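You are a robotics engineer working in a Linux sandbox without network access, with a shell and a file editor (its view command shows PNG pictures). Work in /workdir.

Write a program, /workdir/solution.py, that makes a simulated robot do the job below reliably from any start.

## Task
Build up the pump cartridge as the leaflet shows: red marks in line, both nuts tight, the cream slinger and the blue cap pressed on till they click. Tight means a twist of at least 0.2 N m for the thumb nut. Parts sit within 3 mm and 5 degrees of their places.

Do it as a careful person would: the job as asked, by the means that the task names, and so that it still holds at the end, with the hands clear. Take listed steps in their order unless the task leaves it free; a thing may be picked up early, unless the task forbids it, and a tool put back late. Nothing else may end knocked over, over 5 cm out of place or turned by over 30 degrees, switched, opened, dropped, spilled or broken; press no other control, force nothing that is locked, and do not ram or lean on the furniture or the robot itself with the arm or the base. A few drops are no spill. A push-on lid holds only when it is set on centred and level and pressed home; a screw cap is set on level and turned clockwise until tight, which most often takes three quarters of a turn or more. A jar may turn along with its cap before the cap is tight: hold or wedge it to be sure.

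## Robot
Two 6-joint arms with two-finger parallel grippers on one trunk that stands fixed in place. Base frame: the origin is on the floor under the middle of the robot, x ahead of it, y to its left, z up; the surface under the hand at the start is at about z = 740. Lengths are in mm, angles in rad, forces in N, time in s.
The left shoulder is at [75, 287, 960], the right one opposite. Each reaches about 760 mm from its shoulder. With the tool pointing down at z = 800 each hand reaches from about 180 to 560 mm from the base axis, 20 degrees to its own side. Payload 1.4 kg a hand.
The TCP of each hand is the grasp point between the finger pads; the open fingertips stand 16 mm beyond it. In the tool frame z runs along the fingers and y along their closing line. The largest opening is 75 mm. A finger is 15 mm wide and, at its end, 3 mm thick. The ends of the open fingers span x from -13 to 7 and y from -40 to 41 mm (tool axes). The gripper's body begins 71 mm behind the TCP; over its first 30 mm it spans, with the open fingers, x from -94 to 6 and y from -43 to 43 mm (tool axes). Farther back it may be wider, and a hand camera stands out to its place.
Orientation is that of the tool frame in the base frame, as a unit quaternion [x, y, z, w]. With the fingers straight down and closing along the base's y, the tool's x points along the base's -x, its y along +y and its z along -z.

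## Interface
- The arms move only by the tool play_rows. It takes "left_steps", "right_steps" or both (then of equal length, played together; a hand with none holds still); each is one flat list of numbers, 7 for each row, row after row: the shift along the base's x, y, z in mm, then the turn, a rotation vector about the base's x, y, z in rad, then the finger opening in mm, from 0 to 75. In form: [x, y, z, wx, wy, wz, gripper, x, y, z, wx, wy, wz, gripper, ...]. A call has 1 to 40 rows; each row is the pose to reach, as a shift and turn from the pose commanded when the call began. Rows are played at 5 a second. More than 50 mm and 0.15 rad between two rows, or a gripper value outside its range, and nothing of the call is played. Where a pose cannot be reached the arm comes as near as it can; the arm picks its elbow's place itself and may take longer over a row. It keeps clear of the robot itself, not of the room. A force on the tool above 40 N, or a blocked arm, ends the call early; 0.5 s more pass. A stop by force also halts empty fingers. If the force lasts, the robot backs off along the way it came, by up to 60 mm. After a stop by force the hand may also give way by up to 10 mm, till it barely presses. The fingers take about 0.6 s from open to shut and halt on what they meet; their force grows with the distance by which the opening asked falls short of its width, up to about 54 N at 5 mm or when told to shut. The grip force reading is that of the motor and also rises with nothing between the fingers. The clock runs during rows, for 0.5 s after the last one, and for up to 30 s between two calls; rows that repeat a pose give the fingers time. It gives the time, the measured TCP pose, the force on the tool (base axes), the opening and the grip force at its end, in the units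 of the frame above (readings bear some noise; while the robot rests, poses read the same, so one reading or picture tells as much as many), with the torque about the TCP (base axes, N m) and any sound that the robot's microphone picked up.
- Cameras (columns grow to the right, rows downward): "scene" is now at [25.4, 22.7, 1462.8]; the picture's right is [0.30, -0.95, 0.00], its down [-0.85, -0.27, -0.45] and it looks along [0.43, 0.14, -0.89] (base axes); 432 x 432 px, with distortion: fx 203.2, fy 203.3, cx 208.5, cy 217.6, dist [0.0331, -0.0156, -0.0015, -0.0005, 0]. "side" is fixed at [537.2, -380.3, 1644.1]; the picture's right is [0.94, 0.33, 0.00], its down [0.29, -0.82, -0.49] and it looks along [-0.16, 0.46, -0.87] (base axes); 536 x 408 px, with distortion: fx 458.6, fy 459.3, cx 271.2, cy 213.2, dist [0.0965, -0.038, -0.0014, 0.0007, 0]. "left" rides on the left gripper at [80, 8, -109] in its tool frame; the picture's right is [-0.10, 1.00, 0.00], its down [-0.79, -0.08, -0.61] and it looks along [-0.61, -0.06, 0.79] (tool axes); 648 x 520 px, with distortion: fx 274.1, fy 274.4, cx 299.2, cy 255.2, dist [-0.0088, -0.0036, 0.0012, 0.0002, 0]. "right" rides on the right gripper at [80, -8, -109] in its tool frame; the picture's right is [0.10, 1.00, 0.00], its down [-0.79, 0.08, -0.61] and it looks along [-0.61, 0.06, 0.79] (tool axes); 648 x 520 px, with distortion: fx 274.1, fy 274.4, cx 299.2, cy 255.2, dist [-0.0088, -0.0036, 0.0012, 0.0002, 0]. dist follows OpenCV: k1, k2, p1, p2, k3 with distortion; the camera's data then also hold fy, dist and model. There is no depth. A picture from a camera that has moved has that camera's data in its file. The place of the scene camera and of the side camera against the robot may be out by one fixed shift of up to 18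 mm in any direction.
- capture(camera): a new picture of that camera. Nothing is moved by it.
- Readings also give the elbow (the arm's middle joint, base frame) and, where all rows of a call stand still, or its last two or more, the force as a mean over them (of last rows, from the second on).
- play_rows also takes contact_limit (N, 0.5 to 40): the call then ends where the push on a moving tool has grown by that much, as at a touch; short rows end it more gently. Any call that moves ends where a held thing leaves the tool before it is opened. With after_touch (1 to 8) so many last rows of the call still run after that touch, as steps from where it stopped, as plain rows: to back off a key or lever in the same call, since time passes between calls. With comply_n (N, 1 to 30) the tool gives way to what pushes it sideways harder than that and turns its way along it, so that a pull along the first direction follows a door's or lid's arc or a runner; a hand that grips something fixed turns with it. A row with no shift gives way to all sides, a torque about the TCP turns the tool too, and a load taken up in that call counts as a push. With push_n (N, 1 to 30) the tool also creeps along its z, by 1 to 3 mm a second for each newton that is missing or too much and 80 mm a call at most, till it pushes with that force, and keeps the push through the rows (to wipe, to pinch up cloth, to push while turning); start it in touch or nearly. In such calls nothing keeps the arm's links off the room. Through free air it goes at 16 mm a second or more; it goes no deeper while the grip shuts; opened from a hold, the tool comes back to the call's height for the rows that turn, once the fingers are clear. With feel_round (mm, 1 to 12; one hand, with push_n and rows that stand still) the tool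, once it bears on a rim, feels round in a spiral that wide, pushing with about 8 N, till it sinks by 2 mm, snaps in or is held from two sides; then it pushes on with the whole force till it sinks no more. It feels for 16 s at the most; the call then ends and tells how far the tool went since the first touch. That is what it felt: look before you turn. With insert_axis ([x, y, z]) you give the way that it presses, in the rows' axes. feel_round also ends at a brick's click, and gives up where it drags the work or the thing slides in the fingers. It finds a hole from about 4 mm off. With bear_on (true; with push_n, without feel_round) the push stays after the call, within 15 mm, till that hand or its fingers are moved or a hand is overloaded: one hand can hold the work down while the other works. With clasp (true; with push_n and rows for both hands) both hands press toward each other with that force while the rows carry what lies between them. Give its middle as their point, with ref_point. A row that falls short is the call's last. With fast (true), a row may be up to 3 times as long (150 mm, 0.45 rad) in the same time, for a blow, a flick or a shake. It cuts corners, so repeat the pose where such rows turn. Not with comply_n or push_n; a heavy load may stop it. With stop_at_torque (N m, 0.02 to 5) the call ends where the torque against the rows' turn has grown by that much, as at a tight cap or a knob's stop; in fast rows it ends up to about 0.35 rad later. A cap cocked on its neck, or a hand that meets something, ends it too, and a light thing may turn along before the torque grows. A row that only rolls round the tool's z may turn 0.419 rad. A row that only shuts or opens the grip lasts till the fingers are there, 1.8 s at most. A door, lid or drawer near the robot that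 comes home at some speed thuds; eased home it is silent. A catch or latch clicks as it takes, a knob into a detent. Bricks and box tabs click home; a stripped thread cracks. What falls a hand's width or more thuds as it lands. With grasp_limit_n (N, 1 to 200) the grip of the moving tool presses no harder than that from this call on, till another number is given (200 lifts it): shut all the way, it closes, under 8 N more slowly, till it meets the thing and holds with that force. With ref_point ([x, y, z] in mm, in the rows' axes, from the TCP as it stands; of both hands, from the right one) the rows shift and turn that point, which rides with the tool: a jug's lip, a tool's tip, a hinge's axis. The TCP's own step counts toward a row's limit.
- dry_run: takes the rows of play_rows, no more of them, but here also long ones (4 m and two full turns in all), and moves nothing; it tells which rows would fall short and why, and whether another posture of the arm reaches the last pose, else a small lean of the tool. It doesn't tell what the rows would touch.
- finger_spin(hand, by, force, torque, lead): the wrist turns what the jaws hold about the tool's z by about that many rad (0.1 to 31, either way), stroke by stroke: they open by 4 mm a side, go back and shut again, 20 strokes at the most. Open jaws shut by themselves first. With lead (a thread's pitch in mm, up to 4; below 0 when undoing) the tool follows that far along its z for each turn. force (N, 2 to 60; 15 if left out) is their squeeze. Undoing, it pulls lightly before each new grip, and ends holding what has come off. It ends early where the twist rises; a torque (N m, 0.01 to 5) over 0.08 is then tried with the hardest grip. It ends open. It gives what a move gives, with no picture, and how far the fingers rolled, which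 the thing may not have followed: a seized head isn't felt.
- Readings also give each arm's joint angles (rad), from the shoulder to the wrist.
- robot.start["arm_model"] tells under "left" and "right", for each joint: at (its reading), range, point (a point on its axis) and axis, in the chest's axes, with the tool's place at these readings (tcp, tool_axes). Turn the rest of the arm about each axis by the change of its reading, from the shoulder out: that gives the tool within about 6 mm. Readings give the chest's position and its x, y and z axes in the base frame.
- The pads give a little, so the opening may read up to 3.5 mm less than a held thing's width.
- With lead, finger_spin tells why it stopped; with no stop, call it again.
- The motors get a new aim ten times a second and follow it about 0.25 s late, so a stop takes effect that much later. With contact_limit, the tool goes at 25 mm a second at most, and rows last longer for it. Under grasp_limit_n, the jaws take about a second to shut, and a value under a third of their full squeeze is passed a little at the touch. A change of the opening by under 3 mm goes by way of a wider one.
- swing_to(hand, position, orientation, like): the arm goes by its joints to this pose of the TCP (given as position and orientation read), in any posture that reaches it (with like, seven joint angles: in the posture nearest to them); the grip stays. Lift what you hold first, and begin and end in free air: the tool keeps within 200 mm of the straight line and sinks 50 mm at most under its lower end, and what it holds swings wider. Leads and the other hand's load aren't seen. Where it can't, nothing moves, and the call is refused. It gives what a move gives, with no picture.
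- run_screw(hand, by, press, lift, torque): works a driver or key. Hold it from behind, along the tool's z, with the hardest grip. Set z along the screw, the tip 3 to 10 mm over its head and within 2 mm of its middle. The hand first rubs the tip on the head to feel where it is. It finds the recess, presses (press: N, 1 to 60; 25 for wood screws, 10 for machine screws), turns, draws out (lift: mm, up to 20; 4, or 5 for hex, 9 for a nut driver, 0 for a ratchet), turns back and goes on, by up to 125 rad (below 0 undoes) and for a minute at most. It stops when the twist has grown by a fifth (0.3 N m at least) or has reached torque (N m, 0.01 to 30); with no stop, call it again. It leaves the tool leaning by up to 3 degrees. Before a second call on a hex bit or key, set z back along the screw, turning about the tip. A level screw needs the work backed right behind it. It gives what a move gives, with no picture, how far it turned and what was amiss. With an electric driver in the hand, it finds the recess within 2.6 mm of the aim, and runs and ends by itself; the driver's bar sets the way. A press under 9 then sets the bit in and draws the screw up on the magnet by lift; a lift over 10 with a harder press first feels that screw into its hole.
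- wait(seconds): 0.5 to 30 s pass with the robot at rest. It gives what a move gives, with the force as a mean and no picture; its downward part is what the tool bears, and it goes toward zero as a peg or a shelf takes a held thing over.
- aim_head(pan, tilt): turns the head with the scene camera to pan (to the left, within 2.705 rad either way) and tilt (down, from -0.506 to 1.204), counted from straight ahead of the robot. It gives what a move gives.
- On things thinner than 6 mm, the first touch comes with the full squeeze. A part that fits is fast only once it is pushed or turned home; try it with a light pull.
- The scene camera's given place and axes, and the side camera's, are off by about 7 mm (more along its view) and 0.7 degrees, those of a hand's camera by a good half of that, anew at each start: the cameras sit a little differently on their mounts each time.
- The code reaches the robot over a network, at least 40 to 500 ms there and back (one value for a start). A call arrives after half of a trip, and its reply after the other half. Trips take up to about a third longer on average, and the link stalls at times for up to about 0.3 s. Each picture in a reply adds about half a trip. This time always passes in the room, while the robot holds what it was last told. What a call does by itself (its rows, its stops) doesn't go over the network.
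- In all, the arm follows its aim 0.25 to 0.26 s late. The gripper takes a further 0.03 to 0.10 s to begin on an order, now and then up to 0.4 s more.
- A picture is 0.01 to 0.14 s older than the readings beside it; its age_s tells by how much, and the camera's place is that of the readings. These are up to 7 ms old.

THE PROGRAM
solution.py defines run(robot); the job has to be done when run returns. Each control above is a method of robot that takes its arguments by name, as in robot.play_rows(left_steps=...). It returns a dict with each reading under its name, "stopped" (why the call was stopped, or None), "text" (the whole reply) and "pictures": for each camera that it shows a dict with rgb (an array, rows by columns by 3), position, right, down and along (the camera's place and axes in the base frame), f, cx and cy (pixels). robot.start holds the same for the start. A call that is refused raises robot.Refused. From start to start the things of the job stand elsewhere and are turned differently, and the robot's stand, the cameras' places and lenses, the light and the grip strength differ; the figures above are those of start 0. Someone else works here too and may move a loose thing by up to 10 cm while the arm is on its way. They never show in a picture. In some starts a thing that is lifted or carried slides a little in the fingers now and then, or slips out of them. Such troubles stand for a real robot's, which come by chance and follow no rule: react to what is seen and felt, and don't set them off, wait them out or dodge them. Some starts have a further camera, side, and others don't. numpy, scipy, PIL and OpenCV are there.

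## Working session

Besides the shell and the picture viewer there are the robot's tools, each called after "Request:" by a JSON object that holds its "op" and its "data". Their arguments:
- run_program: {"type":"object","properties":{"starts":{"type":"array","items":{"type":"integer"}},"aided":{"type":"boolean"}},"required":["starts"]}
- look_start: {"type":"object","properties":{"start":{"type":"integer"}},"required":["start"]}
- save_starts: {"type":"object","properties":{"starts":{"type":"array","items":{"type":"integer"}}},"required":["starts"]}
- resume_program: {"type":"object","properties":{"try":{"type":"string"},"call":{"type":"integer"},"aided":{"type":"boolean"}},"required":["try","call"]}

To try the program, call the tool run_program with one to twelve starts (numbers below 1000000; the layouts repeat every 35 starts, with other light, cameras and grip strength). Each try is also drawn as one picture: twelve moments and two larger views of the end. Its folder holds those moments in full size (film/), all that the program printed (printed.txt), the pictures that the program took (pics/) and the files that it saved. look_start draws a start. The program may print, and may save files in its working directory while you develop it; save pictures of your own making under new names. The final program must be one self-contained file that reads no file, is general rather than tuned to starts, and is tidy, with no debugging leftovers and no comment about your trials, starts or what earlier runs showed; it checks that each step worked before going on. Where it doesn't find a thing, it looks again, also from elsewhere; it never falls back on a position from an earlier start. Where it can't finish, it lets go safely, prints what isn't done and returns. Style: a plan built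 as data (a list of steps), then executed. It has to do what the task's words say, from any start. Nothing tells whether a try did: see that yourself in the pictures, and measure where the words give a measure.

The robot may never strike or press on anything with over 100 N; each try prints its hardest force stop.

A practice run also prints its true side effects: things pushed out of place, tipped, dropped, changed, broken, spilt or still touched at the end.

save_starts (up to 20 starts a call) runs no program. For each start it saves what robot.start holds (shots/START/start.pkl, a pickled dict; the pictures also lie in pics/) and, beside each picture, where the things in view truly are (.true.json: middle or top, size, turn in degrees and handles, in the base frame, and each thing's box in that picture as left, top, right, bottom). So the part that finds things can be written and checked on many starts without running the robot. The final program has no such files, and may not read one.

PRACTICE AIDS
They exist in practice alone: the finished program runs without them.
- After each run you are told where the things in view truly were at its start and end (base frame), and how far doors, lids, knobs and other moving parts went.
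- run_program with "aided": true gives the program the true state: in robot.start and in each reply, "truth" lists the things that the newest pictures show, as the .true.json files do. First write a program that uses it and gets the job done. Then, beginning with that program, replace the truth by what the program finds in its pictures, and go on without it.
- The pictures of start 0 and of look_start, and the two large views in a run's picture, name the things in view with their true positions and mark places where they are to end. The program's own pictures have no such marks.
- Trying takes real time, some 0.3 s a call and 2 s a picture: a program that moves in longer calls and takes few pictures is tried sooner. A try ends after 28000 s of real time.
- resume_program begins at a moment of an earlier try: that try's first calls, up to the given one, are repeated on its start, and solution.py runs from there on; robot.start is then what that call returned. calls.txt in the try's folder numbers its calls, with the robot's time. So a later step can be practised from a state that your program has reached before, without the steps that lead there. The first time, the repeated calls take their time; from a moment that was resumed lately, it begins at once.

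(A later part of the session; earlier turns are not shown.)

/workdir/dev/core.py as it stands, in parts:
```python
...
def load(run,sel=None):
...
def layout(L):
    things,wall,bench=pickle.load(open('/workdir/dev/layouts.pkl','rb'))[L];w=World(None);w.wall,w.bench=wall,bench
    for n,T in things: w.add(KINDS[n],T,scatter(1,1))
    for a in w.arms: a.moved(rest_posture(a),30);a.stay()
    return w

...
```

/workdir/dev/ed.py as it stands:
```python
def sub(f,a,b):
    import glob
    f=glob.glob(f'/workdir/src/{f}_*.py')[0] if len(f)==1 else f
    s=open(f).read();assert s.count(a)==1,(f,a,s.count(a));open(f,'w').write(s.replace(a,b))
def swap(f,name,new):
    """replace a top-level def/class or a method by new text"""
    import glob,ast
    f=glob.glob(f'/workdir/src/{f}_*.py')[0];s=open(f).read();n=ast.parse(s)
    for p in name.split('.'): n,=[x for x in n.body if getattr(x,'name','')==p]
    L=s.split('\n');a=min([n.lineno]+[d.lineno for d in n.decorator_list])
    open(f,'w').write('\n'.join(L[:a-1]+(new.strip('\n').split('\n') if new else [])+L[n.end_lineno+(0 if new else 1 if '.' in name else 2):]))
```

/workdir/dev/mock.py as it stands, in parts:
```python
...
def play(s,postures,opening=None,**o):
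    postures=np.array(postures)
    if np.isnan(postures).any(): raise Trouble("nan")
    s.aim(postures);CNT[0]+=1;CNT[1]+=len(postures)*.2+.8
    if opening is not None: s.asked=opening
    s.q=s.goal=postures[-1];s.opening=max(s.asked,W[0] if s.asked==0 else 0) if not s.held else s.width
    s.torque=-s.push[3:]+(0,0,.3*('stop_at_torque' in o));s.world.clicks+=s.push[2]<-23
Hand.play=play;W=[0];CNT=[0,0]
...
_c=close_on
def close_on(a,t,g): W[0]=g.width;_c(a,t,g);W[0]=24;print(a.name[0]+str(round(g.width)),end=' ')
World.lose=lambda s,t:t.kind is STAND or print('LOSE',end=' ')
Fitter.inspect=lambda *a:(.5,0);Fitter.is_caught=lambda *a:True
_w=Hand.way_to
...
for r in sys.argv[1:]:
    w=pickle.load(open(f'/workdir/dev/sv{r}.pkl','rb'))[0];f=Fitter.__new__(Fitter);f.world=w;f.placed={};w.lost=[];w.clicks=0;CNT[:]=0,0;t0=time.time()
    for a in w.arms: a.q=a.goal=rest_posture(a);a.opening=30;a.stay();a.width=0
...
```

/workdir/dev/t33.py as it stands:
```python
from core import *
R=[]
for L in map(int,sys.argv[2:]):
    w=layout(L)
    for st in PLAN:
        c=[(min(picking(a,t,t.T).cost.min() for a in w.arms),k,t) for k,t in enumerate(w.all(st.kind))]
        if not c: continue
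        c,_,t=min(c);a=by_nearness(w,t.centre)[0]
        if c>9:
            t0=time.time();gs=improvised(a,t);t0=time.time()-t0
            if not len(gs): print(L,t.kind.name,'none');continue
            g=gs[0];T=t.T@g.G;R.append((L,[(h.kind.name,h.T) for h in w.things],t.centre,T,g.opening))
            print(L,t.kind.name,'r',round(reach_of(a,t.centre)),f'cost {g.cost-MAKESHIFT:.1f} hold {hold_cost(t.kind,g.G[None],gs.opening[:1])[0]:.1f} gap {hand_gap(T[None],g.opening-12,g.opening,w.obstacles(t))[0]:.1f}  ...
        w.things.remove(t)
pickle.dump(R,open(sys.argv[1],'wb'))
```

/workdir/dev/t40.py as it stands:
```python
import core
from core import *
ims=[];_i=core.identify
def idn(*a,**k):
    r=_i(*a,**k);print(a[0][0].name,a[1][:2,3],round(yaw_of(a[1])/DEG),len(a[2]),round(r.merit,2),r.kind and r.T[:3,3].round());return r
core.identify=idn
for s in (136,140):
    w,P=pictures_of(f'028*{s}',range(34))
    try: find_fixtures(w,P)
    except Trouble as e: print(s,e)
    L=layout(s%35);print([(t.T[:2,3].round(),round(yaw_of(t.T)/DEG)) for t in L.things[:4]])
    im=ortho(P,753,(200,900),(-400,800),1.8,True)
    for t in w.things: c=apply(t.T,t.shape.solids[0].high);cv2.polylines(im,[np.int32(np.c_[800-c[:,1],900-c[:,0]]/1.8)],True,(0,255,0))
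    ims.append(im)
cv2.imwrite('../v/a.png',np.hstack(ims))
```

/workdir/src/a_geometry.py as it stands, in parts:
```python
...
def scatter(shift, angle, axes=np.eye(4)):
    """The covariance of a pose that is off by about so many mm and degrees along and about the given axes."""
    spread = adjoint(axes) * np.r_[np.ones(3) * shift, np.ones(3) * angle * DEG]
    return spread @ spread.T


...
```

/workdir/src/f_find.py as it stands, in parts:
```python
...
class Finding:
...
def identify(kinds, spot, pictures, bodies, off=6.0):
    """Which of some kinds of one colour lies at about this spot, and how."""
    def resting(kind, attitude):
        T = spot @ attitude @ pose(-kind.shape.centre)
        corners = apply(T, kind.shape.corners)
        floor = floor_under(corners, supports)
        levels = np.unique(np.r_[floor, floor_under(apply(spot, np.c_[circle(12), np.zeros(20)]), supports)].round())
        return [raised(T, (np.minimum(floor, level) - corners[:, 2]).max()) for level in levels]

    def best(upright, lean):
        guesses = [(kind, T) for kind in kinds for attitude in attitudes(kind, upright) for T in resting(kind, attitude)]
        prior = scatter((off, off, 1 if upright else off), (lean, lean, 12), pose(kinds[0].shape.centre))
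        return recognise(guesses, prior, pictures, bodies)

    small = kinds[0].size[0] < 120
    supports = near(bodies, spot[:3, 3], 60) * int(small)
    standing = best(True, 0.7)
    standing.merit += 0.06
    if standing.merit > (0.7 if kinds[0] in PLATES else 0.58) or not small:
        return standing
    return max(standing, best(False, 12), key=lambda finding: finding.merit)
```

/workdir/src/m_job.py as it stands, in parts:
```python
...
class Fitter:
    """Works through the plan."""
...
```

```bash
cd /workdir/dev; python - <<'E'
from ed import *
sub('f','scatter((off, off, 1 if upright else off), (lean, lean, 12)','scatter((off, off, min(1.5 * lean, off)), (lean, lean, 12)')
sub('f','standing = best(True, 0.7)','standing = best(True, 3.5 if len(pictures) == 1 else 0.7)')
sub('t33.py','g.cost-MAKESHIFT','g.cost')
sub('mock.py',"w=pickle.load(open(f'/workdir/dev/sv{r}.pkl','rb'))[0];","w=layout(int(r));")
sub('mock.py',";Fitter.is_caught=lambda *a:True",";_st=Fitter.start_thread\ndef st_(s,a):\n    try: _st(s,a)\n    except Trouble as e:\n        if 'catch' not in str(e): raise\nFitter.start_thread=st_;way_round=lambda *a:30")
sub('mock.py',"s.torque=-s.push[3:]+(0,0,.3*('stop_at_torque' in o));s.world.clicks+=s.push[2]<-23","p=np.atleast_2d(s.push)[-1];s.torque=-1.1*p[3:]+(0,0,.3*('stop_at_torque' in o));s.world.clicks+=p[2]<-23")
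sub('mock.py',"W[0]=g.width;","W[0]=g.width or g.opening-10;")
E
python t40.py | head -8; (python mock.py 0 3 5 9 15 > a.log 2>&1 & python mock.py 4 25 28 31 2>&1; wait; cat a.log)
```

```text
stand [605. 210.] 84 1 0.58 [624. 207. 747.]
stand [605. 210.] 84 1 0.39 [622. 226. 746.]
stand [605. 210.] 84 1 0.81 [600. 225. 721.]
leaflet [812.5 202.5] -9 15 0.58 [818. 189. 743.]
parts tray [ 537.5 -115. ] 1 15 0.42 [ 535. -115.  743.]
plate tray [527.5 482.5] -4 15 0.53 [526. 482. 741.]
[(array([606., 229.]), -8), (array([847., 197.]), -7), (array([ 540., -123.]), 1), (array([544., 482.]), -3)]
stand [395.   62.5] -17 1 0.77 [389.  67. 731.]

## 4 4 [603. 111. 795.] l14 set_down l4 set_down slide_stand r60 [343. 121. 795.] |1 r6 |2 r6 |3 l60 |4 l42 pass_on r8 |5 l4 |6 r4 |7 l0 set_down LOSE l60 |8 l32 |9 l12 |10 l4 |11 r4 |12 l60 |13 r18 |14 r18 |15 r24 |16 r24 |17 l24 |18 r24 |19 l14 |20 r14 [ 431. 1499.] 73

## 25 25 [274. 170. 795.] [274. 170. 795.] |1 l6 |2 l6 |3 l32 |4 l8 |5 l4 |6 l4 |7 l60 |8 l32 |9 l12 |10 l4 |11 r4 |12 l60 |13 l18 |14 r18 |15 r24 |16 r15 pass_on l24 |17 l24 |18 r24 |19 r14 |20 l14 [ 383. 1326.] 56

## 28 28 [360. 192. 795.] [360. 192. 795.] |1 l6 |2 l6 |3 l60 |4 l8 |5 l4 |6 l4 |7 l0 set_down LOSE l60 far |8 l60 |9 l12 |10 r4 |11 l4 |12 l60 |13 l18 |14 l18 |15 l24 |16 l24 |17 l24 |18 l24 |19 r14 |20 l14 [ 385. 1352.] 63

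## 31 31 [606. 229. 795.] l60 set_down slide_stand l60 [436. 229. 795.] |1 l6 |2 l6 |3 l60 |4 l14 |5 l4 |6 l4 |7 l0 set_down LOSE l60 |8 l32 |9 l12 |10 l4 |11 l4 |12 l60 set_down l60 |13 l18 |14 r18 |15 l24 |16 l24 far |17 r24 |18 r24 |19 r14 |20 l14 [ 414. 1445.] 61

## 0 0 [396.  71. 795.] [396.  71. 795.] |1 l6 |2 l6 |3 l60 |4 l14 |5 r4 |6 l4 |7 l60 |8 l60 |9 l12 |10 l4 |11 r4 |12 l60 |13 r18 |14 r18 |15 l24 |16 r24 |17 l24 |18 l24 |19 l14 |20 l14 [ 375. 1293.] 56

## 3 3 [561. 158. 795.] l60 set_down slide_stand l60 [451. 198. 795.] |1 l6 |2 [(array([475., 178., 890.]), array([0.18, 0.65, 1.31, 1.18, 1.57, 1.55]), np.float64(73.0), np.float64(48.0), np.float64(22.0)), (array([438., -97., 822.]), array([ 0.92,  1.17,  0.63,  1.28,  1.69, -1.95]), np.float64(65.0), np.float64(-116.0), np.float64(34.0))]
GAVE UP the right arm is hemmed in |3 l60 |4 l14 |5 l4 |6 l4 |7 l0 set_down LOSE l60 |8 l60 |9 l12 |10 l4 |11 r13 pass_on l4 |12 l60 |13 l18 |14 l18 |15 l24 |16 l24 |17 l24 |18 r24 |19 l14 |20 l14 [ 394. 1397.] 69

## 5 5 [524. 233. 795.] l60 set_down slide_stand l6 [454. 233. 795.] |1 l6 |2 l6 |3 l32 |4 l8 |5 l4 |6 l4 |7 l60 |8 l32 |9 l12 |10 r4 pass_on l4 |11 r4 pass_on l4 |12 l60 |13 l18 |14 l18 |15 l24 |16 l24 |17 l24 |18 l24 |19 l14 |20 l14 [ 405. 1426.] 68

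## 9 9 [524.  35. 795.] slide_stand l6 slide_stand r60 [404.  50. 795.] |1 l6 |2 r6 |3 l32 |4 l14 |5 r4 |6 r4 |7 l60 |8 l60 |9 l12 |10 l4 |11 r4 |12 l0 set_down LOSE l60 |13 r18 |14 r18 |15 l24 |16 l24 |17 r24 |18 r24 |19 l14 |20 r14 set_down l14 [ 415. 1428.] 76

## 15 15 [611. 284. 795.] l60 set_down l60 set_down slide_stand l6 slide_stand l6 [472. 265. 795.] |1 l6 |2 l6 |3 l60 |4 l14 |5 l4 |6 l4 |7 l0 set_down LOSE l60 |8 l32 |9 l12 |10 l4 |11 l4 |12 l0 set_down LOSE l60 |13 l18 |14 l18 |15 l24 |16 l0 set_down LOSE l24 |17 l24 |18 r24 set_down l24 |19 l14 |20 l14 [ 451. 1575.] 71
```

```bash
cd /workdir; ls; ls dev src; wc -l src/*; ls runs | tail -20; cat solution.py
```

```text
dev
pics
runs
shots
solution.py
src
start0
v
dev:
007_start0.fit
007_start0.obs
007_start26.fit
007_start26.obs
__pycache__
a.log
cal.pkl
cl.py
core.py
e1.py
e2.py
e3.py
e4.py
e5.py
ed.py
harness.py
layouts.pkl
lg
lib0.py
lib1.py
mk_layouts.py
mock.py
mont.py
show.py
sm.py
survey_sol.py
sv105.pkl
sv106.pkl
sv107.pkl
sv108.pkl
sv109.pkl
sv110.pkl
sv111.pkl
sv112.pkl
sv113.pkl
sv114.pkl
sv115.pkl
sv116.pkl
sv117.pkl
sv118.pkl
sv119.pkl
sv120.pkl
sv121.pkl
sv122.pkl
sv123.pkl
sv124.pkl
sv125.pkl
sv126.pkl
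sv127.pkl
sv128.pkl
t1.py
t10.py
t11.py
t12.py
t13.py
t14.py
t15.py
t16.py
t17.py
t18.py
t19.py
t2.py
t20.py
t21.py
t22.py
t23.py
t24.py
t25.py
t26.py
t27.py
t28.py
t29.py
t3.py
t30.py
t31.py
t32.py
t33.py
t34.py
t35.py
t36.py
t37.py
t38.py
t39.py
t4.py
t40.py
t5.py
t6.py
t7.py
t8.py
t9.py
vis0.py
x1.py
x_dry.py
x_full.py

src:
a_geometry.py
b_robot.py
c_parts.py
d_vision.py
e_world.py
f_find.py
g_clear.py
h_hands.py
i_grips.py
j_survey.py
k_handle.py
m_job.py
z_run.py
   270 src/a_geometry.py
   116 src/b_robot.py
   140 src/c_parts.py
   175 src/d_vision.py
   244 src/e_world.py
   240 src/f_find.py
   191 src/g_clear.py
   178 src/h_hands.py
   238 src/i_grips.py
   204 src/j_survey.py
   209 src/k_handle.py
   469 src/m_job.py
    16 src/z_run.py
  2690 total
023_start0
024_start0
025_start0
026_start0
027_start0
028_start129
028_start130
028_start131
028_start132
028_start133
028_start134
028_start135
028_start136
028_start137
028_start138
028_start139
028_start140
029_start105
029_start106
029_start107
import sys;sys.path.insert(0,'/workdir/dev')
import core
for f in ('harness','x1'): exec(compile(open(f'/workdir/dev/{f}.py').read(),f'/workdir/dev/{f}.py','exec'),core.__dict__)
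run=core.run
```

```bash
cd /workdir; cat src/a_geometry.py src/b_robot.py src/c_parts.py
```

```text
from contextlib import suppress
from dataclasses import dataclass, field
from functools import cached_property, lru_cache
from itertools import islice, pairwise, product

import cv2
import numpy as np
from scipy.sparse.csgraph import dijkstra
from scipy.spatial.distance import cdist
from scipy.spatial.transform import Rotation

# ---------------------------------------------------------------- geometry

DEG = np.pi / 180
X, Y, Z = np.eye(3)
norm = np.linalg.norm


def rot(vector):
    return Rotation.from_rotvec(vector).as_matrix()


def rotvec(R):
    return Rotation.from_matrix(R).as_rotvec()


def pose(p=(0, 0, 0), R=np.eye(3)):
    """A 4 x 4 pose, or a stack of them."""
    T = np.zeros(np.broadcast_shapes(np.shape(p)[:-1], np.shape(R)[:-2]) + (4, 4))
    T[..., :3, :3], T[..., :3, 3], T[..., 3, 3] = R, p, 1
    return T


def turn(axis, angle):
    """The turn by an angle (or by each of many) about a unit axis."""
    K, angle = skew(axis), np.asarray(angle)[..., None, None]
    return pose(R=np.eye(3) + np.sin(angle) * K + (1 - np.cos(angle)) * (K @ K))


def flat(x, y, z, yaw=0.0):
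    return pose((x, y, z)) @ turn(Z, yaw)


def inv(T):
    R = np.swapaxes(T[..., :3, :3], -1, -2)
    return pose(-(R @ T[..., :3, 3:])[..., 0], R)


def apply(T, points):
    shift = T[:3, 3] if T.ndim == 2 else T[..., None, :3, 3]
    return np.asarray(points) @ np.swapaxes(T[..., :3, :3], -1, -2) + shift


def twist(d):
    """The small motion with shift d[:3] and turn d[3:]."""
    return pose(d[:3], rot(d[3:]))


def untwist(T):
    return np.r_[T[:3, 3], rotvec(T[:3, :3])]


def skew(v):
    return np.array([[0, -v[2], v[1]], [v[2], 0, -v[0]], [-v[1], v[0], 0]])


def adjoint(T):
    """Carries a small motion from the frame T into the frame that T is given in."""
    A = np.zeros((6, 6))
    A[:3, :3] = A[3:, 3:] = T[:3, :3]
    A[:3, 3:] = skew(T[:3, 3]) @ T[:3, :3]
    return A


def between(A, B, shares):
    """Poses on the straight way from A to B."""
    d = np.outer(shares, untwist(inv(A) @ B))
    return A @ pose(d[:, :3], rot(d[:, 3:]))


def shifted(T, shift):
    return pose(shift) @ T


def raised(T, height):
    return shifted(T, np.multiply.outer(height, Z))


def yaw_of(T):
    return np.arctan2(T[1, 0] - T[0, 1], T[0, 0] + T[1, 1])


def tilt_of(T):
    return np.arccos(np.clip(T[..., 2, 2], -1, 1))


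def wrap(angle, period=2 * np.pi):
    return (angle + period / 2) % period - period / 2


def unit(v):
    return v / np.maximum(norm(v, axis=-1, keepdims=True), 1e-9)


def circle(diameter, x=0.0, y=0.0):
    a = np.linspace(0, 2 * np.pi, 32 if diameter > 15 else 20, endpoint=False)
    return np.c_[x + diameter / 2 * np.cos(a), y + diameter / 2 * np.sin(a)]


def oblong(length, width, radius=0.0, x=0.0, y=0.0):
    arc = np.linspace(0, np.pi / 2, 10) if radius else [0]
    return np.array([[x + sx * (length / 2 - radius) + radius * np.cos(a + k * np.pi / 2),
                      y + sy * (width / 2 - radius) + radius * np.sin(a + k * np.pi / 2)]
                     for k, (sx, sy) in enumerate([(1, 1), (-1, 1), (-1, -1), (1, -1)]) for a in arc])


def angles(count):
    return np.arange(count) * 2 * np.pi / count


def ring(centre, diameter):
    return centre + turn(Z, angles(8))[:, :3, 0] * diameter / 2


def scatter(shift, angle, axes=np.eye(4)):
    """The covariance of a pose that is off by about so many mm and degrees along and about the given axes."""
    spread = adjoint(axes) * np.r_[np.ones(3) * shift, np.ones(3) * angle * DEG]
    return spread @ spread.T


def rim(outline, z, step):
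    """Points along a closed outline, each with the piece of the outline it stands for and the side it is on."""
    sides = np.roll(outline, -1, 0) - outline
    ends = np.r_[0, np.cumsum(norm(sides, axis=1))]
    count = max(int(ends[-1] / step), 16)
    s = (np.arange(count) + 0.5) * ends[-1] / count
    side = np.searchsorted(ends, s) - 1
    way = unit(sides)[side]
    xy = outline[side] + way * (s - ends[side])[:, None]
    return np.c_[xy, np.full(count, z), way * ends[-1] / count, np.zeros(count)], side


FOOT, TOP, SIDE, HOLE = range(4)


class Solid:
    """A convex outline drawn up from z0 to z1, where it may have become another one (top).

    Bores (diameter, x, y) go right through; pits and sockets are outlines sunk into its top and its foot.
    Its edges may appear up to about `soft` mm from where they are drawn.
    """

    def __init__(self, outline, z0, z1, top=None, bores=(), pits=(), sockets=(), soft=0.15):
        top = outline if top is None else top
        self.z0, self.z1, self.bores, self.soft = z0, z1, bores, soft
        self.low, self.high = (np.c_[xy, np.full(len(xy), z)] for xy, z in ((outline, z0), (top, z1)))
        self.corners = np.r_[self.low, self.high]
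        self.centre = (self.corners.min(0) + self.corners.max(0)) / 2
        self.radius = norm(self.corners - self.centre, axis=1).max()
        self.step = 0.7 + self.radius / 30
        normals = unit(np.cross(np.roll(self.low, -1, 0) - self.low, self.high - self.low))
        self.planes = np.r_[normals, [-Z, Z]]
        self.limits = np.r_[(normals * self.low).sum(1), -z0, z1]
        self._list_edges((outline, top), (sockets, pits))

    def _list_edges(self, outlines, hollows):
        """Each edge point goes with the two faces that meet there."""
        n, edges, faces = len(self.low), [], []

        def add(points, kind, one, other):
            edges.append(np.c_[points, np.full(len(points), kind)])
            faces.append(np.c_[np.broadcast_to(one, len(points)), np.broadcast_to(other, len(points))])

        for kind, z in ((FOOT, self.z0), (TOP, self.z1)):
            way = np.repeat([1, 1 if kind == TOP else -1], 3)
            points, side = rim(outlines[kind], z, self.step)
            add(points * way, kind, n + kind, side)
            for hole in [circle(*bore) for bore in self.bores] + list(hollows[kind]):
                add(rim(hole, z, self.step)[0] * way, HOLE, n + kind, n + kind)
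        count = int(np.ceil((self.z1 - self.z0) / self.step))
        for k, (low, high) in enumerate(zip(self.low, self.high)):
            piece = (high - low) / count
            add(np.c_[low + np.outer(np.arange(count) + 0.5, piece), np.tile(piece, (count, 1))], SIDE, k, (k - 1) % n)
        self.all_edges, self.faces = np.vstack(edges), np.vstack(faces).T
        bend = (self.planes[self.faces[0]] * self.planes[self.faces[1]]).sum(1)
        self.sharp = (bend < 0.8) | (self.all_edges[:, 6] == HOLE)

    def edges(self, eye):
        """The edges that face the eye, as rows of point, piece and kind."""
        one, other = (self.planes @ eye > self.limits)[self.faces]
        keep = (one != other) | (one & self.sharp)
        edges = self.all_edges[keep]
        edges[(edges[:, 6] == SIDE) & ~one[keep], 3:6] *= -1
        return edges

    def hides(self, points, eye, grow):
        """Which of the points have this solid, grown by so much, between them and the eye."""
        rays = points - eye
        rate = rays @ self.planes.T
        t = (self.limits + grow - self.planes @ eye) / np.where(rate == 0, 1e-9, rate)
        enter = np.where(rate < 0, t, 0).max(1)
        leave = np.where(rate >= 0, t, 1).min(1, initial=1)
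        hidden = enter < leave
        for diameter, x, y in self.bores:
            ends = eye[:2] - (x, y) + np.stack([enter, leave])[..., None] * rays[:, :2]
            hidden &= norm(ends, axis=2).max(0) > diameter / 2 - grow
        return hidden

    def distance(self, points):
        """How far points lie outside the solid (below zero: inside)."""
        out = points @ self.planes.T - self.limits
        side, end = out[:, :-2].max(1), out[:, -2:].max(1)
        for diameter, x, y in self.bores:
            side = np.maximum(side, diameter / 2 - np.hypot(points[:, 0] - x, points[:, 1] - y))
        return np.where((side > 0) & (end > 0), np.hypot(side, end), np.maximum(side, end))


class Shape:
    """Several solids in one frame."""

    def __init__(self, *solids):
        self.solids = solids
        self.corners = np.vstack([solid.corners for solid in solids])
        self.centre = (self.corners.min(0) + self.corners.max(0)) / 2
        self.radius = norm(self.corners - self.centre, axis=1).max()
        self.soft = np.outer([solid.soft for solid in solids], [3.0, 1, 1, 1]).ravel()

    @cached_property
    def cloud(self):
        """Points along all edges, a few mm apart."""
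        points = np.vstack([self.corners, *[solid.all_edges[:, :3] for solid in self.solids]])
        return points[np.unique(np.round(points / (1 + self.radius / 30)), axis=0, return_index=True)[1]]

    @cached_property
    def skin(self):
        """Points all over the surface, and the way that it faces at each."""
        step = 0.8 + self.radius / 35
        grid = np.meshgrid(*map(np.arange, self.corners.min(0) - step / 2, self.corners.max(0) + step, [step] * 3))
        points = np.reshape(grid, (3, -1)).T
        points = points[np.abs(self.distance(points, 5) - step / 2) < step / 2]
        distance = self.distance(points, 5)[:, None]
        normals = unit(self.distance(points[:, None] + 0.01 * np.eye(3), 5) - distance)
        return points - distance * normals, normals

    @cached_property
    def hull(self):
        """One plain solid round the whole."""
        if len(self.corners) == 8:
            return self.solids[0]
        size = np.ptp(self.corners, axis=0)
        return Solid(oblong(*size[:2], 0, *self.centre[:2]), *(self.centre[2] + size[2] * np.array([-0.5, 0.5])))

    def edges(self, eye):
        """The edges seen from the eye, as rows of point, piece and group (four kinds a solid)."""
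        edges = np.vstack([solid.edges(eye) + np.r_[np.zeros(6), 4 * k] for k, solid in enumerate(self.solids)])
        if len(self.solids) > 1:
            edges = edges[~self.hides(edges[:, :3], eye, -0.05)]
        return edges

    def hides(self, points, eye, grow):
        return np.any([solid.hides(points, eye, grow) for solid in self.solids], axis=0)

    def distance(self, points, most):
        """How far each point is from the shape, counted up to `most`."""
        found = np.full(points.shape[:-1], float(most))
        for solid in self.solids:
            near = np.all(np.abs(points - solid.centre) < np.ptp(solid.corners, axis=0) / 2 + most, axis=-1)
            if near.any():
                found[near] = np.minimum(found[near], solid.distance(points[near]))
        return found


# ---------------------------------------------------------------- the robot's build

TABLE = 740.0
CLEAR_HEIGHT = TABLE + 135
TIP = 16.0
PAD = np.array([0.8, 0, TIP - 4])
DOWN = turn(Y, np.pi)
WIDEST = 75.0
CAMERA = np.array([80.0, 7.8, -109.0])
CAMERA_BOX = [(70, -118), (91, -102), (107, -122), (86, -138)]
MID_POSTURE = np.array([0.4, 0.5, 1.5, 0.9, 1.57, 0.0])

# Cuts through a finger: z, its back and front along x, its inside and outside along y from the half opening.
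FINGER = [(TIP, -5.4, 7, -0.1, 2.85), (-10.8, -28.5, 7, 0.6, 7.65), (-35, -50.2, 7, 2.25, 17.5), (-54, -90, 7, 4, 25),
          (-66, -94, 7, 4, 25)]
GRIPPER_BODY = [Solid(oblong(102, 86, x=-43), -101, -64), Solid(circle(62, x=-44), -190, -101)]
BASE_PLATE = Shape(Solid(oblong(336, 886), 790, 860))
WALL = Shape(Solid(oblong(2400, 400, y=-200), 700, 1700))


def finger(side, opening):
    """The solids of one finger, from its tip up."""
    cuts = [(z, oblong(front - back, outside - inside, 0, (front + back) / 2, side * (opening + inside + outside) / 2))
            for z, back, front, inside, outside in FINGER]
    return [Solid(low, z0, z1, top=high, soft=0.05) for (z1, high), (z0, low) in zip(cuts, cuts[1:])]


@lru_cache(64)
def gripper(opening):
    return Shape(*finger(1, opening), *finger(-1, opening), *GRIPPER_BODY)


class Fingertips(Shape):
    """The fingers' ends as the hand's own camera sees them: dark shapes with nothing but an outline."""

    def __init__(self, opening):
        super().__init__(*finger(1, opening)[:2], *finger(-1, opening)[:2])
        for solid in self.solids:
            solid.sharp[:] = False

    def edges(self, eye):
        edges = super().edges(eye)
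        return edges[(edges[:, 6] % 4 == SIDE) | (edges[:, 2] == TIP)]


class Chain:
    """The joints of one arm as it is built. Every method takes one posture or pose, or a stack of them."""

    RANGE = np.array([[-2.583, 3.019], [-1.536, 2.059], [0.035, 3.054], [-1.536, 1.536], [0.035, 3.107],
                      [-2.059, 2.059]])

    def __init__(self, side):
        self.side = side
        self.points = np.array([[x, side * 300, z] for x, z in
                                ((60, 919), (80, 960), (80, 1224), (20, 1469), (20, 1543), (20, 1543))], float)
        self.axes = np.array([-side * Z, Y, Y, Y, -side * X, Y])
        self.tool = pose((64, side * 133.7, 1543)) @ turn(X, side * np.pi / 2)
        along = unit(np.array([-0.6094, -side * 0.0597, 0.7906]))
        right = unit(np.cross(along, Z))
        self.mount = pose(CAMERA * (1, side, 1), np.c_[right, np.cross(along, right), along])

    def frames(self, q):
        """The tool's pose, and a point on each joint's axis with that axis."""
        T, points, axes = pose(np.zeros(np.shape(q)[:-1] + (3,))), [], []
        for k, (point, axis) in enumerate(zip(self.points, self.axes)):
            points.append(T[..., :3, :3] @ point + T[..., :3, 3])
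            axes.append(T[..., :3, :3] @ axis)
            joint = turn(axis, q[..., k])
            joint[..., :3, 3] = point - joint[..., :3, :3] @ point
            T = T @ joint
        return T @ self.tool, np.stack(points, -2), np.stack(axes, -2)

    def forward(self, q):
        return self.frames(q)[0]

    def inverse(self, T):
        """The posture for a pose of the tool; not a number where the arm is too short."""
        s, x, z = self.side, T[..., :3, 0], T[..., :3, 2]
        wrist = T[..., :3, 3] - 166.3 * z - 44 * x - (60, s * 300, 960)
        out = unit(wrist * (1, 1, 0))
        across = np.cross(Z, out)
        pitch = np.arctan2((z * out).sum(-1), z[..., 2]) % (2 * np.pi)
        u, v = (wrist * out).sum(-1) - 20 - 74 * np.sin(pitch), wrist[..., 2] - 74 * np.cos(pitch)
        upper, fore = 264, np.hypot(60, 245)
        cos = (u * u + v * v - upper ** 2 - fore ** 2) / (2 * upper * fore)
        bend = np.arccos(np.where(np.abs(cos) < 0.99, cos, np.nan))
        shoulder = np.arctan2(u, v) - np.arctan2(fore * np.sin(bend), upper + fore * cos)
        elbow = bend + np.arctan2(60, 245)
        level = out * np.cos(pitch)[..., None] - Z * np.sin(pitch)[..., None]
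        return np.stack([-s * np.arctan2(out[..., 1], out[..., 0]), shoulder, elbow, pitch - shoulder - elbow,
                         np.arccos(np.clip(-s * (z * across).sum(-1), -1, 1)),
                         np.arctan2(-s * (np.cross(level, x) * z).sum(-1), (level * x).sum(-1))], -1)

    def room(self, q):
        """How far a posture is from the nearest end of a joint's travel, or from a straight elbow or wrist."""
        ends = np.minimum(q - self.RANGE[:, 0], self.RANGE[:, 1] - q).min(-1)
        return np.nan_to_num(np.minimum.reduce([ends, q[..., 2] - 0.38, 1.35 - np.abs(q[..., 4] - np.pi / 2)]), nan=-1)

    def jacobian(self, q):
        """How the tool shifts and turns, in the base's axes, with each joint."""
        T, points, axes = self.frames(q)
        return np.swapaxes(np.concatenate([np.cross(axes, T[..., None, :3, 3] - points), axes], -1), -1, -2)

    def weight(self, q, held=None):
        """The torque (N m) that the arm's own weight and that of a held thing put on each joint."""
        T, points, axes = self.frames(q)
        p = np.moveaxis(points, -2, 0)
        masses = [(1, 1.47, (p[1] + p[2]) / 2), (2, 0.98, (p[2] + p[3]) / 2), (3, 0.47, 0.2 * p[3] + 0.8 * p[4]),
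                  (5, 1.1, p[4] + T[..., :3, :3] @ (6, 0, 67))]
        if held:
            masses.append((5, held.kind.mass, T[..., :3, :] @ held.local @ (*held.shape.centre, 1)))
        lever = sum(mass * (centre[..., None, :] - points) * (np.arange(6) <= joint)[:, None]
                    for joint, mass, centre in masses)
        return (lever[..., 0] * axes[..., 1] - lever[..., 1] * axes[..., 0]) * 9.81e-3


# ---------------------------------------------------------------- the parts

# Colours, as middle and spread of (log red/green, log green/blue, log brightness) against the wood round about.
WOOD = (0, 0, 0), (0.1, 0.12, 0.5)
STEEL = (-0.18, -0.33, 0), (0.07, 0.09, 2)
WHITE = (-0.18, -0.3, 0), (0.12, 0.15, 5)
NAVY = (-0.37, -0.5, -0.2), (0.08, 0.09, 0.8)
BLACK = (-0.12, -0.25, -1.3), (0.09, 0.15, 0.5)
BROWN = (0.3, 0.12, -0.9), (0.1, 0.17, 0.6)
BRASS = (0.07, 0.6, 0), (0.13, 0.22, 1.2)
CREAM = (-0.15, -0.15, 0.5), (0.05, 0.07, 0.35)
BLUE = (-0.55, -0.82, -0.2), (0.17, 0.17, 1)
RED = (0.65, 0, -0.4), (0.15, 0.12, 0.8)


@dataclass(eq=False)
class Kind:
    """A sort of thing. Its frame lies in the middle of its foot; red marks face -y."""

    name: str
    colour: tuple
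    shape: Shape
    alike: int = 1  # how many turns about z look the same (ROUND: all)
    reversible: bool = False
    mass: float = 0.0
    pinches: list = field(default_factory=list)

    @cached_property
    def size(self):
        return np.ptp(self.shape.corners, axis=0)

    @cached_property
    def end_for_end(self):
        return pose(self.shape.centre) @ turn(Y, np.pi) @ pose(-self.shape.centre)

    @cached_property
    def symmetries(self):
        turns = turn(Z, angles(self.alike))
        return np.concatenate([turns, turns @ self.end_for_end]) if self.reversible else turns


def pinch(across, width, z, x=0.0, y=0.0, cost=0.0):
    """A way to grip: the closing direction, the width there, the point between the pads, and how poor a way it is."""
    return across, width, np.array([x, y, z], float), cost


ROUND = 24
STUDS = (40.8, -40.8)
PIN_HOLES = [(27.7, 17.1), (-27.7, 17.1)]
SLOT = oblong(9.4, 15.4)
PORT = 21.5
TRAY_SLOT = (96, -68, 0)


def plate(name, height, mass, *bores, alike=1):
    shape = Shape(Solid(oblong(104, 60, 21), 0, height, bores=[*bores, *[(7.8, x, 0) for x in STUDS]], soft=0.1))
    pinches = [pinch(Y, 60, z, x, cost=abs(x) / 15 + max(z / height - 0.55, 0)) for x in (0, 24, -24) for z in (5.5, 8.5)]
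    if bores[0][0] > 40:
        pinches += [pinch(X, 31.5, height - 5, x, cost=2) for x in (36.2, -36.2)]
    return Kind(name, STEEL, shape, alike, mass=mass, pinches=pinches)


def vane(name, colour, height):
    pinches = [pinch(Y, 4, height - 1.5, x, cost=abs(x) / 15) for x in (0, 1.5, -1.5, 3.2, -3.2, 5, -5)]
    pinches += [pinch(X, 13, height - 1.5, cost=0.5)]
    return Kind(name, colour, Shape(Solid(oblong(13, 4), 0, height)), 2, True, 0.002, pinches)


def rotor_body(z0, z1, sockets=()):
    """A disc with two slots along x: two halves and the web between them."""
    arc = np.linspace(0, 1, 17) * (np.pi - 0.25) + 0.125
    half = 21 * np.c_[np.cos(arc), np.sin(arc)]
    return Solid(half, z0, z1), Solid(-half, z0, z1), Solid(oblong(15.2, 5.6), z0 - 0.1, z1 + 0.1, sockets=sockets)


def body_pinches(*heights):
    return [pinch(rot(a * DEG * Z) @ Y, 42, z, cost=0.7) for a in (-60, -30, 0, 30, 60) for z in heights]


STAND = Kind("stand", NAVY, Shape(
    Solid(oblong(150, 110), 2.3, 13.7, soft=0.4),
    Solid(oblong(104, 60, 21), 13.7, 34, pits=[SLOT, *[circle(7.1, *hole) for hole in PIN_HOLES]]),
    *[Solid(circle(5.7, x), 34, 108.5, soft=0.3) for x in STUDS]),
    pinches=[pinch(Y, 60, 23, x, cost=abs(x) / 60) for x in (0, 24, -24)]
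    + [pinch(rot(a * Z) @ X, 6, 47, x, cost=1) for x in STUDS for a in angles(16)[:8]])
STAND_SWEEP = Shape(Solid(oblong(190, 150), 0, 60))
LEAFLET = Kind("leaflet", WHITE, Shape(Solid(oblong(170, 420), 0, 262, top=oblong(4, 420, x=68), soft=2)))
PLATE_TRAY = Kind("plate tray", WOOD, Shape(Solid(oblong(280, 260), 0, 15, soft=0.5,
                                                  pits=[oblong(15.4, 9.4, 0, *TRAY_SLOT[:2])])))
PARTS_TRAY = Kind("parts tray", WOOD, Shape(Solid(oblong(280, 240), 0, 15, soft=0.5, pits=[
    oblong(5.4, 14.7, 0, -105, -25), oblong(5.4, 14.7, 0, -105, -80),
    circle(18.6, 30, 70), circle(7, 100, 75), circle(7, 100, 5)])))

THICK_RING = plate("thick stator ring", 22, 0.66, (48, 0, 2), *[(7.6, *hole) for hole in PIN_HOLES])
MIDDLE_PLATE = plate("middle plate", 10, 0.41, (19.3, 0, 0), alike=2)
THIN_RING = plate("thin stator ring", 16, 0.48, (48, 0, 2))
COVER = plate("end cover", 12, 0.18, (18.5, 0, 0), (7, 0, PORT), (7, 0, -PORT))
TALL_ROTOR = Kind(
    "tall rotor", STEEL,
    Shape(*rotor_body(10.5, 32), Solid(oblong(8, 13.6), 32, 52, soft=0.3), Solid(oblong(8, 13.6), 0, 10.5, soft=0.3)),
    alike=2, mass=0.22, pinches=[pinch(X, 8, 42), pinch(Y, 14, 42), *body_pinches(18, 26)])
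SHORT_ROTOR = Kind(
    "short rotor", STEEL, Shape(*rotor_body(0, 15.5, [SLOT]), Solid(circle(12), 15.5, 44, soft=0.3)),
    alike=2, mass=0.15, pinches=[*[pinch(rot(a * Z) @ X, 12, 31) for a in angles(12)[:6]], *body_pinches(8)])
LONG_VANE = vane("long vane", BLACK, 21)
SHORT_VANE = vane("short vane", BROWN, 15)
PIN = Kind("dowel pin", STEEL, Shape(Solid(circle(4.2), 0, 1.3, top=circle(5.9)), Solid(circle(5.9), 1.3, 24.7),
                                     Solid(circle(5.9), 24.7, 26, top=circle(4.2))),
           ROUND, True, 0.005, [pinch(Y, 6, 20), pinch(Y, 6, 22.5, cost=0.3)])
WASHER = Kind("washer", STEEL, Shape(Solid(circle(18), 0, 4, bores=[(7.6, 0, 0)])), ROUND, True, 0.005,
              [pinch(Y, 18, 2), pinch(Y, 18, 4.3, cost=0.5), pinch(Z, 4, 2, 8, cost=1)])
NUT = Kind("thumb nut", BRASS, Shape(Solid(circle(14.6), 0, 6.6, bores=[(7, 0, 0)], soft=0.3),
                                     Solid(circle(25.2), 6.6, 17.7, bores=[(7, 0, 0)], soft=0.3)),
           ROUND, mass=0.06, pinches=[pinch(Y, 24.5, 11), pinch(Y, 24.5, 14, cost=0.4), pinch(Y, 15, 0.5, cost=0.8),
                                      pinch(Y, 15, -2, cost=1), pinch(Y, 15, -3.5, cost=1.3),
                                      pinch(Z, 18, 9, 5, cost=1), pinch(Y, 24.5, 17.5, cost=1.5)])
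BUSH = Kind("bearing bush", BRASS, Shape(Solid(circle(17), 0, 9, bores=[(13.4, 0, 0)]),
                                         Solid(circle(23.4), 9, 16.7, bores=[(13.4, 0, 0)], soft=0.25)),
            ROUND, mass=0.03, pinches=[pinch(Y, 24, 14.5), pinch(Y, 24, 16, cost=0.3), pinch(Y, 17, 3, cost=0.8)])
SLINGER = Kind("slinger", CREAM, Shape(Solid(circle(23.6), 0, 11.8, sockets=[circle(13)], soft=0.25)),
               ROUND, mass=0.005, pinches=[pinch(Y, 24, 7), pinch(Y, 24, 9, cost=0.3), pinch(Y, 24, 3, cost=0.3),
                                            pinch(Y, 24, 12.5, cost=1.5)])
CAP = Kind("blue cap", BLUE, Shape(Solid(circle(6), 0, 8.8), Solid(circle(13.8), 8.8, 24.6, soft=0.25)),
           ROUND, mass=0.003, pinches=[pinch(Y, 14, 19), pinch(Y, 14, 22.5, cost=0.3), pinch(Y, 6, 3, cost=0.6)])
VALVE = Kind("red valve", RED, Shape(Solid(circle(6), 0, 8.6), Solid(circle(13.6), 8.6, 18, soft=0.25),
                                     Solid(circle(13.6), 18, 19.5, top=circle(10.6), soft=0.25)),
             ROUND, mass=0.003, pinches=[pinch(Y, 14, 14), pinch(Y, 14, 16.5, cost=0.3), pinch(Y, 6, 2, cost=0.6),
                                          pinch(Y, 14, 19, cost=1.5)])

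FIXTURES = [STAND, LEAFLET, PARTS_TRAY, PLATE_TRAY]
PLATES = [THICK_RING, MIDDLE_PLATE, THIN_RING, COVER]
MARKED = [THICK_RING, THIN_RING, COVER]
ROTORS = [TALL_ROTOR, SHORT_ROTOR]

# The holders that the parts tray has for some of the parts, in the tray's frame.
NESTS = {LONG_VANE: [flat(-105, y, 9, np.pi / 2) for y in (85, 30)],
         PIN: [flat(-40, y, 6) for y in (85, 30)],
         WASHER: [flat(-40, y, 22) for y in (-25, -80)]}
```

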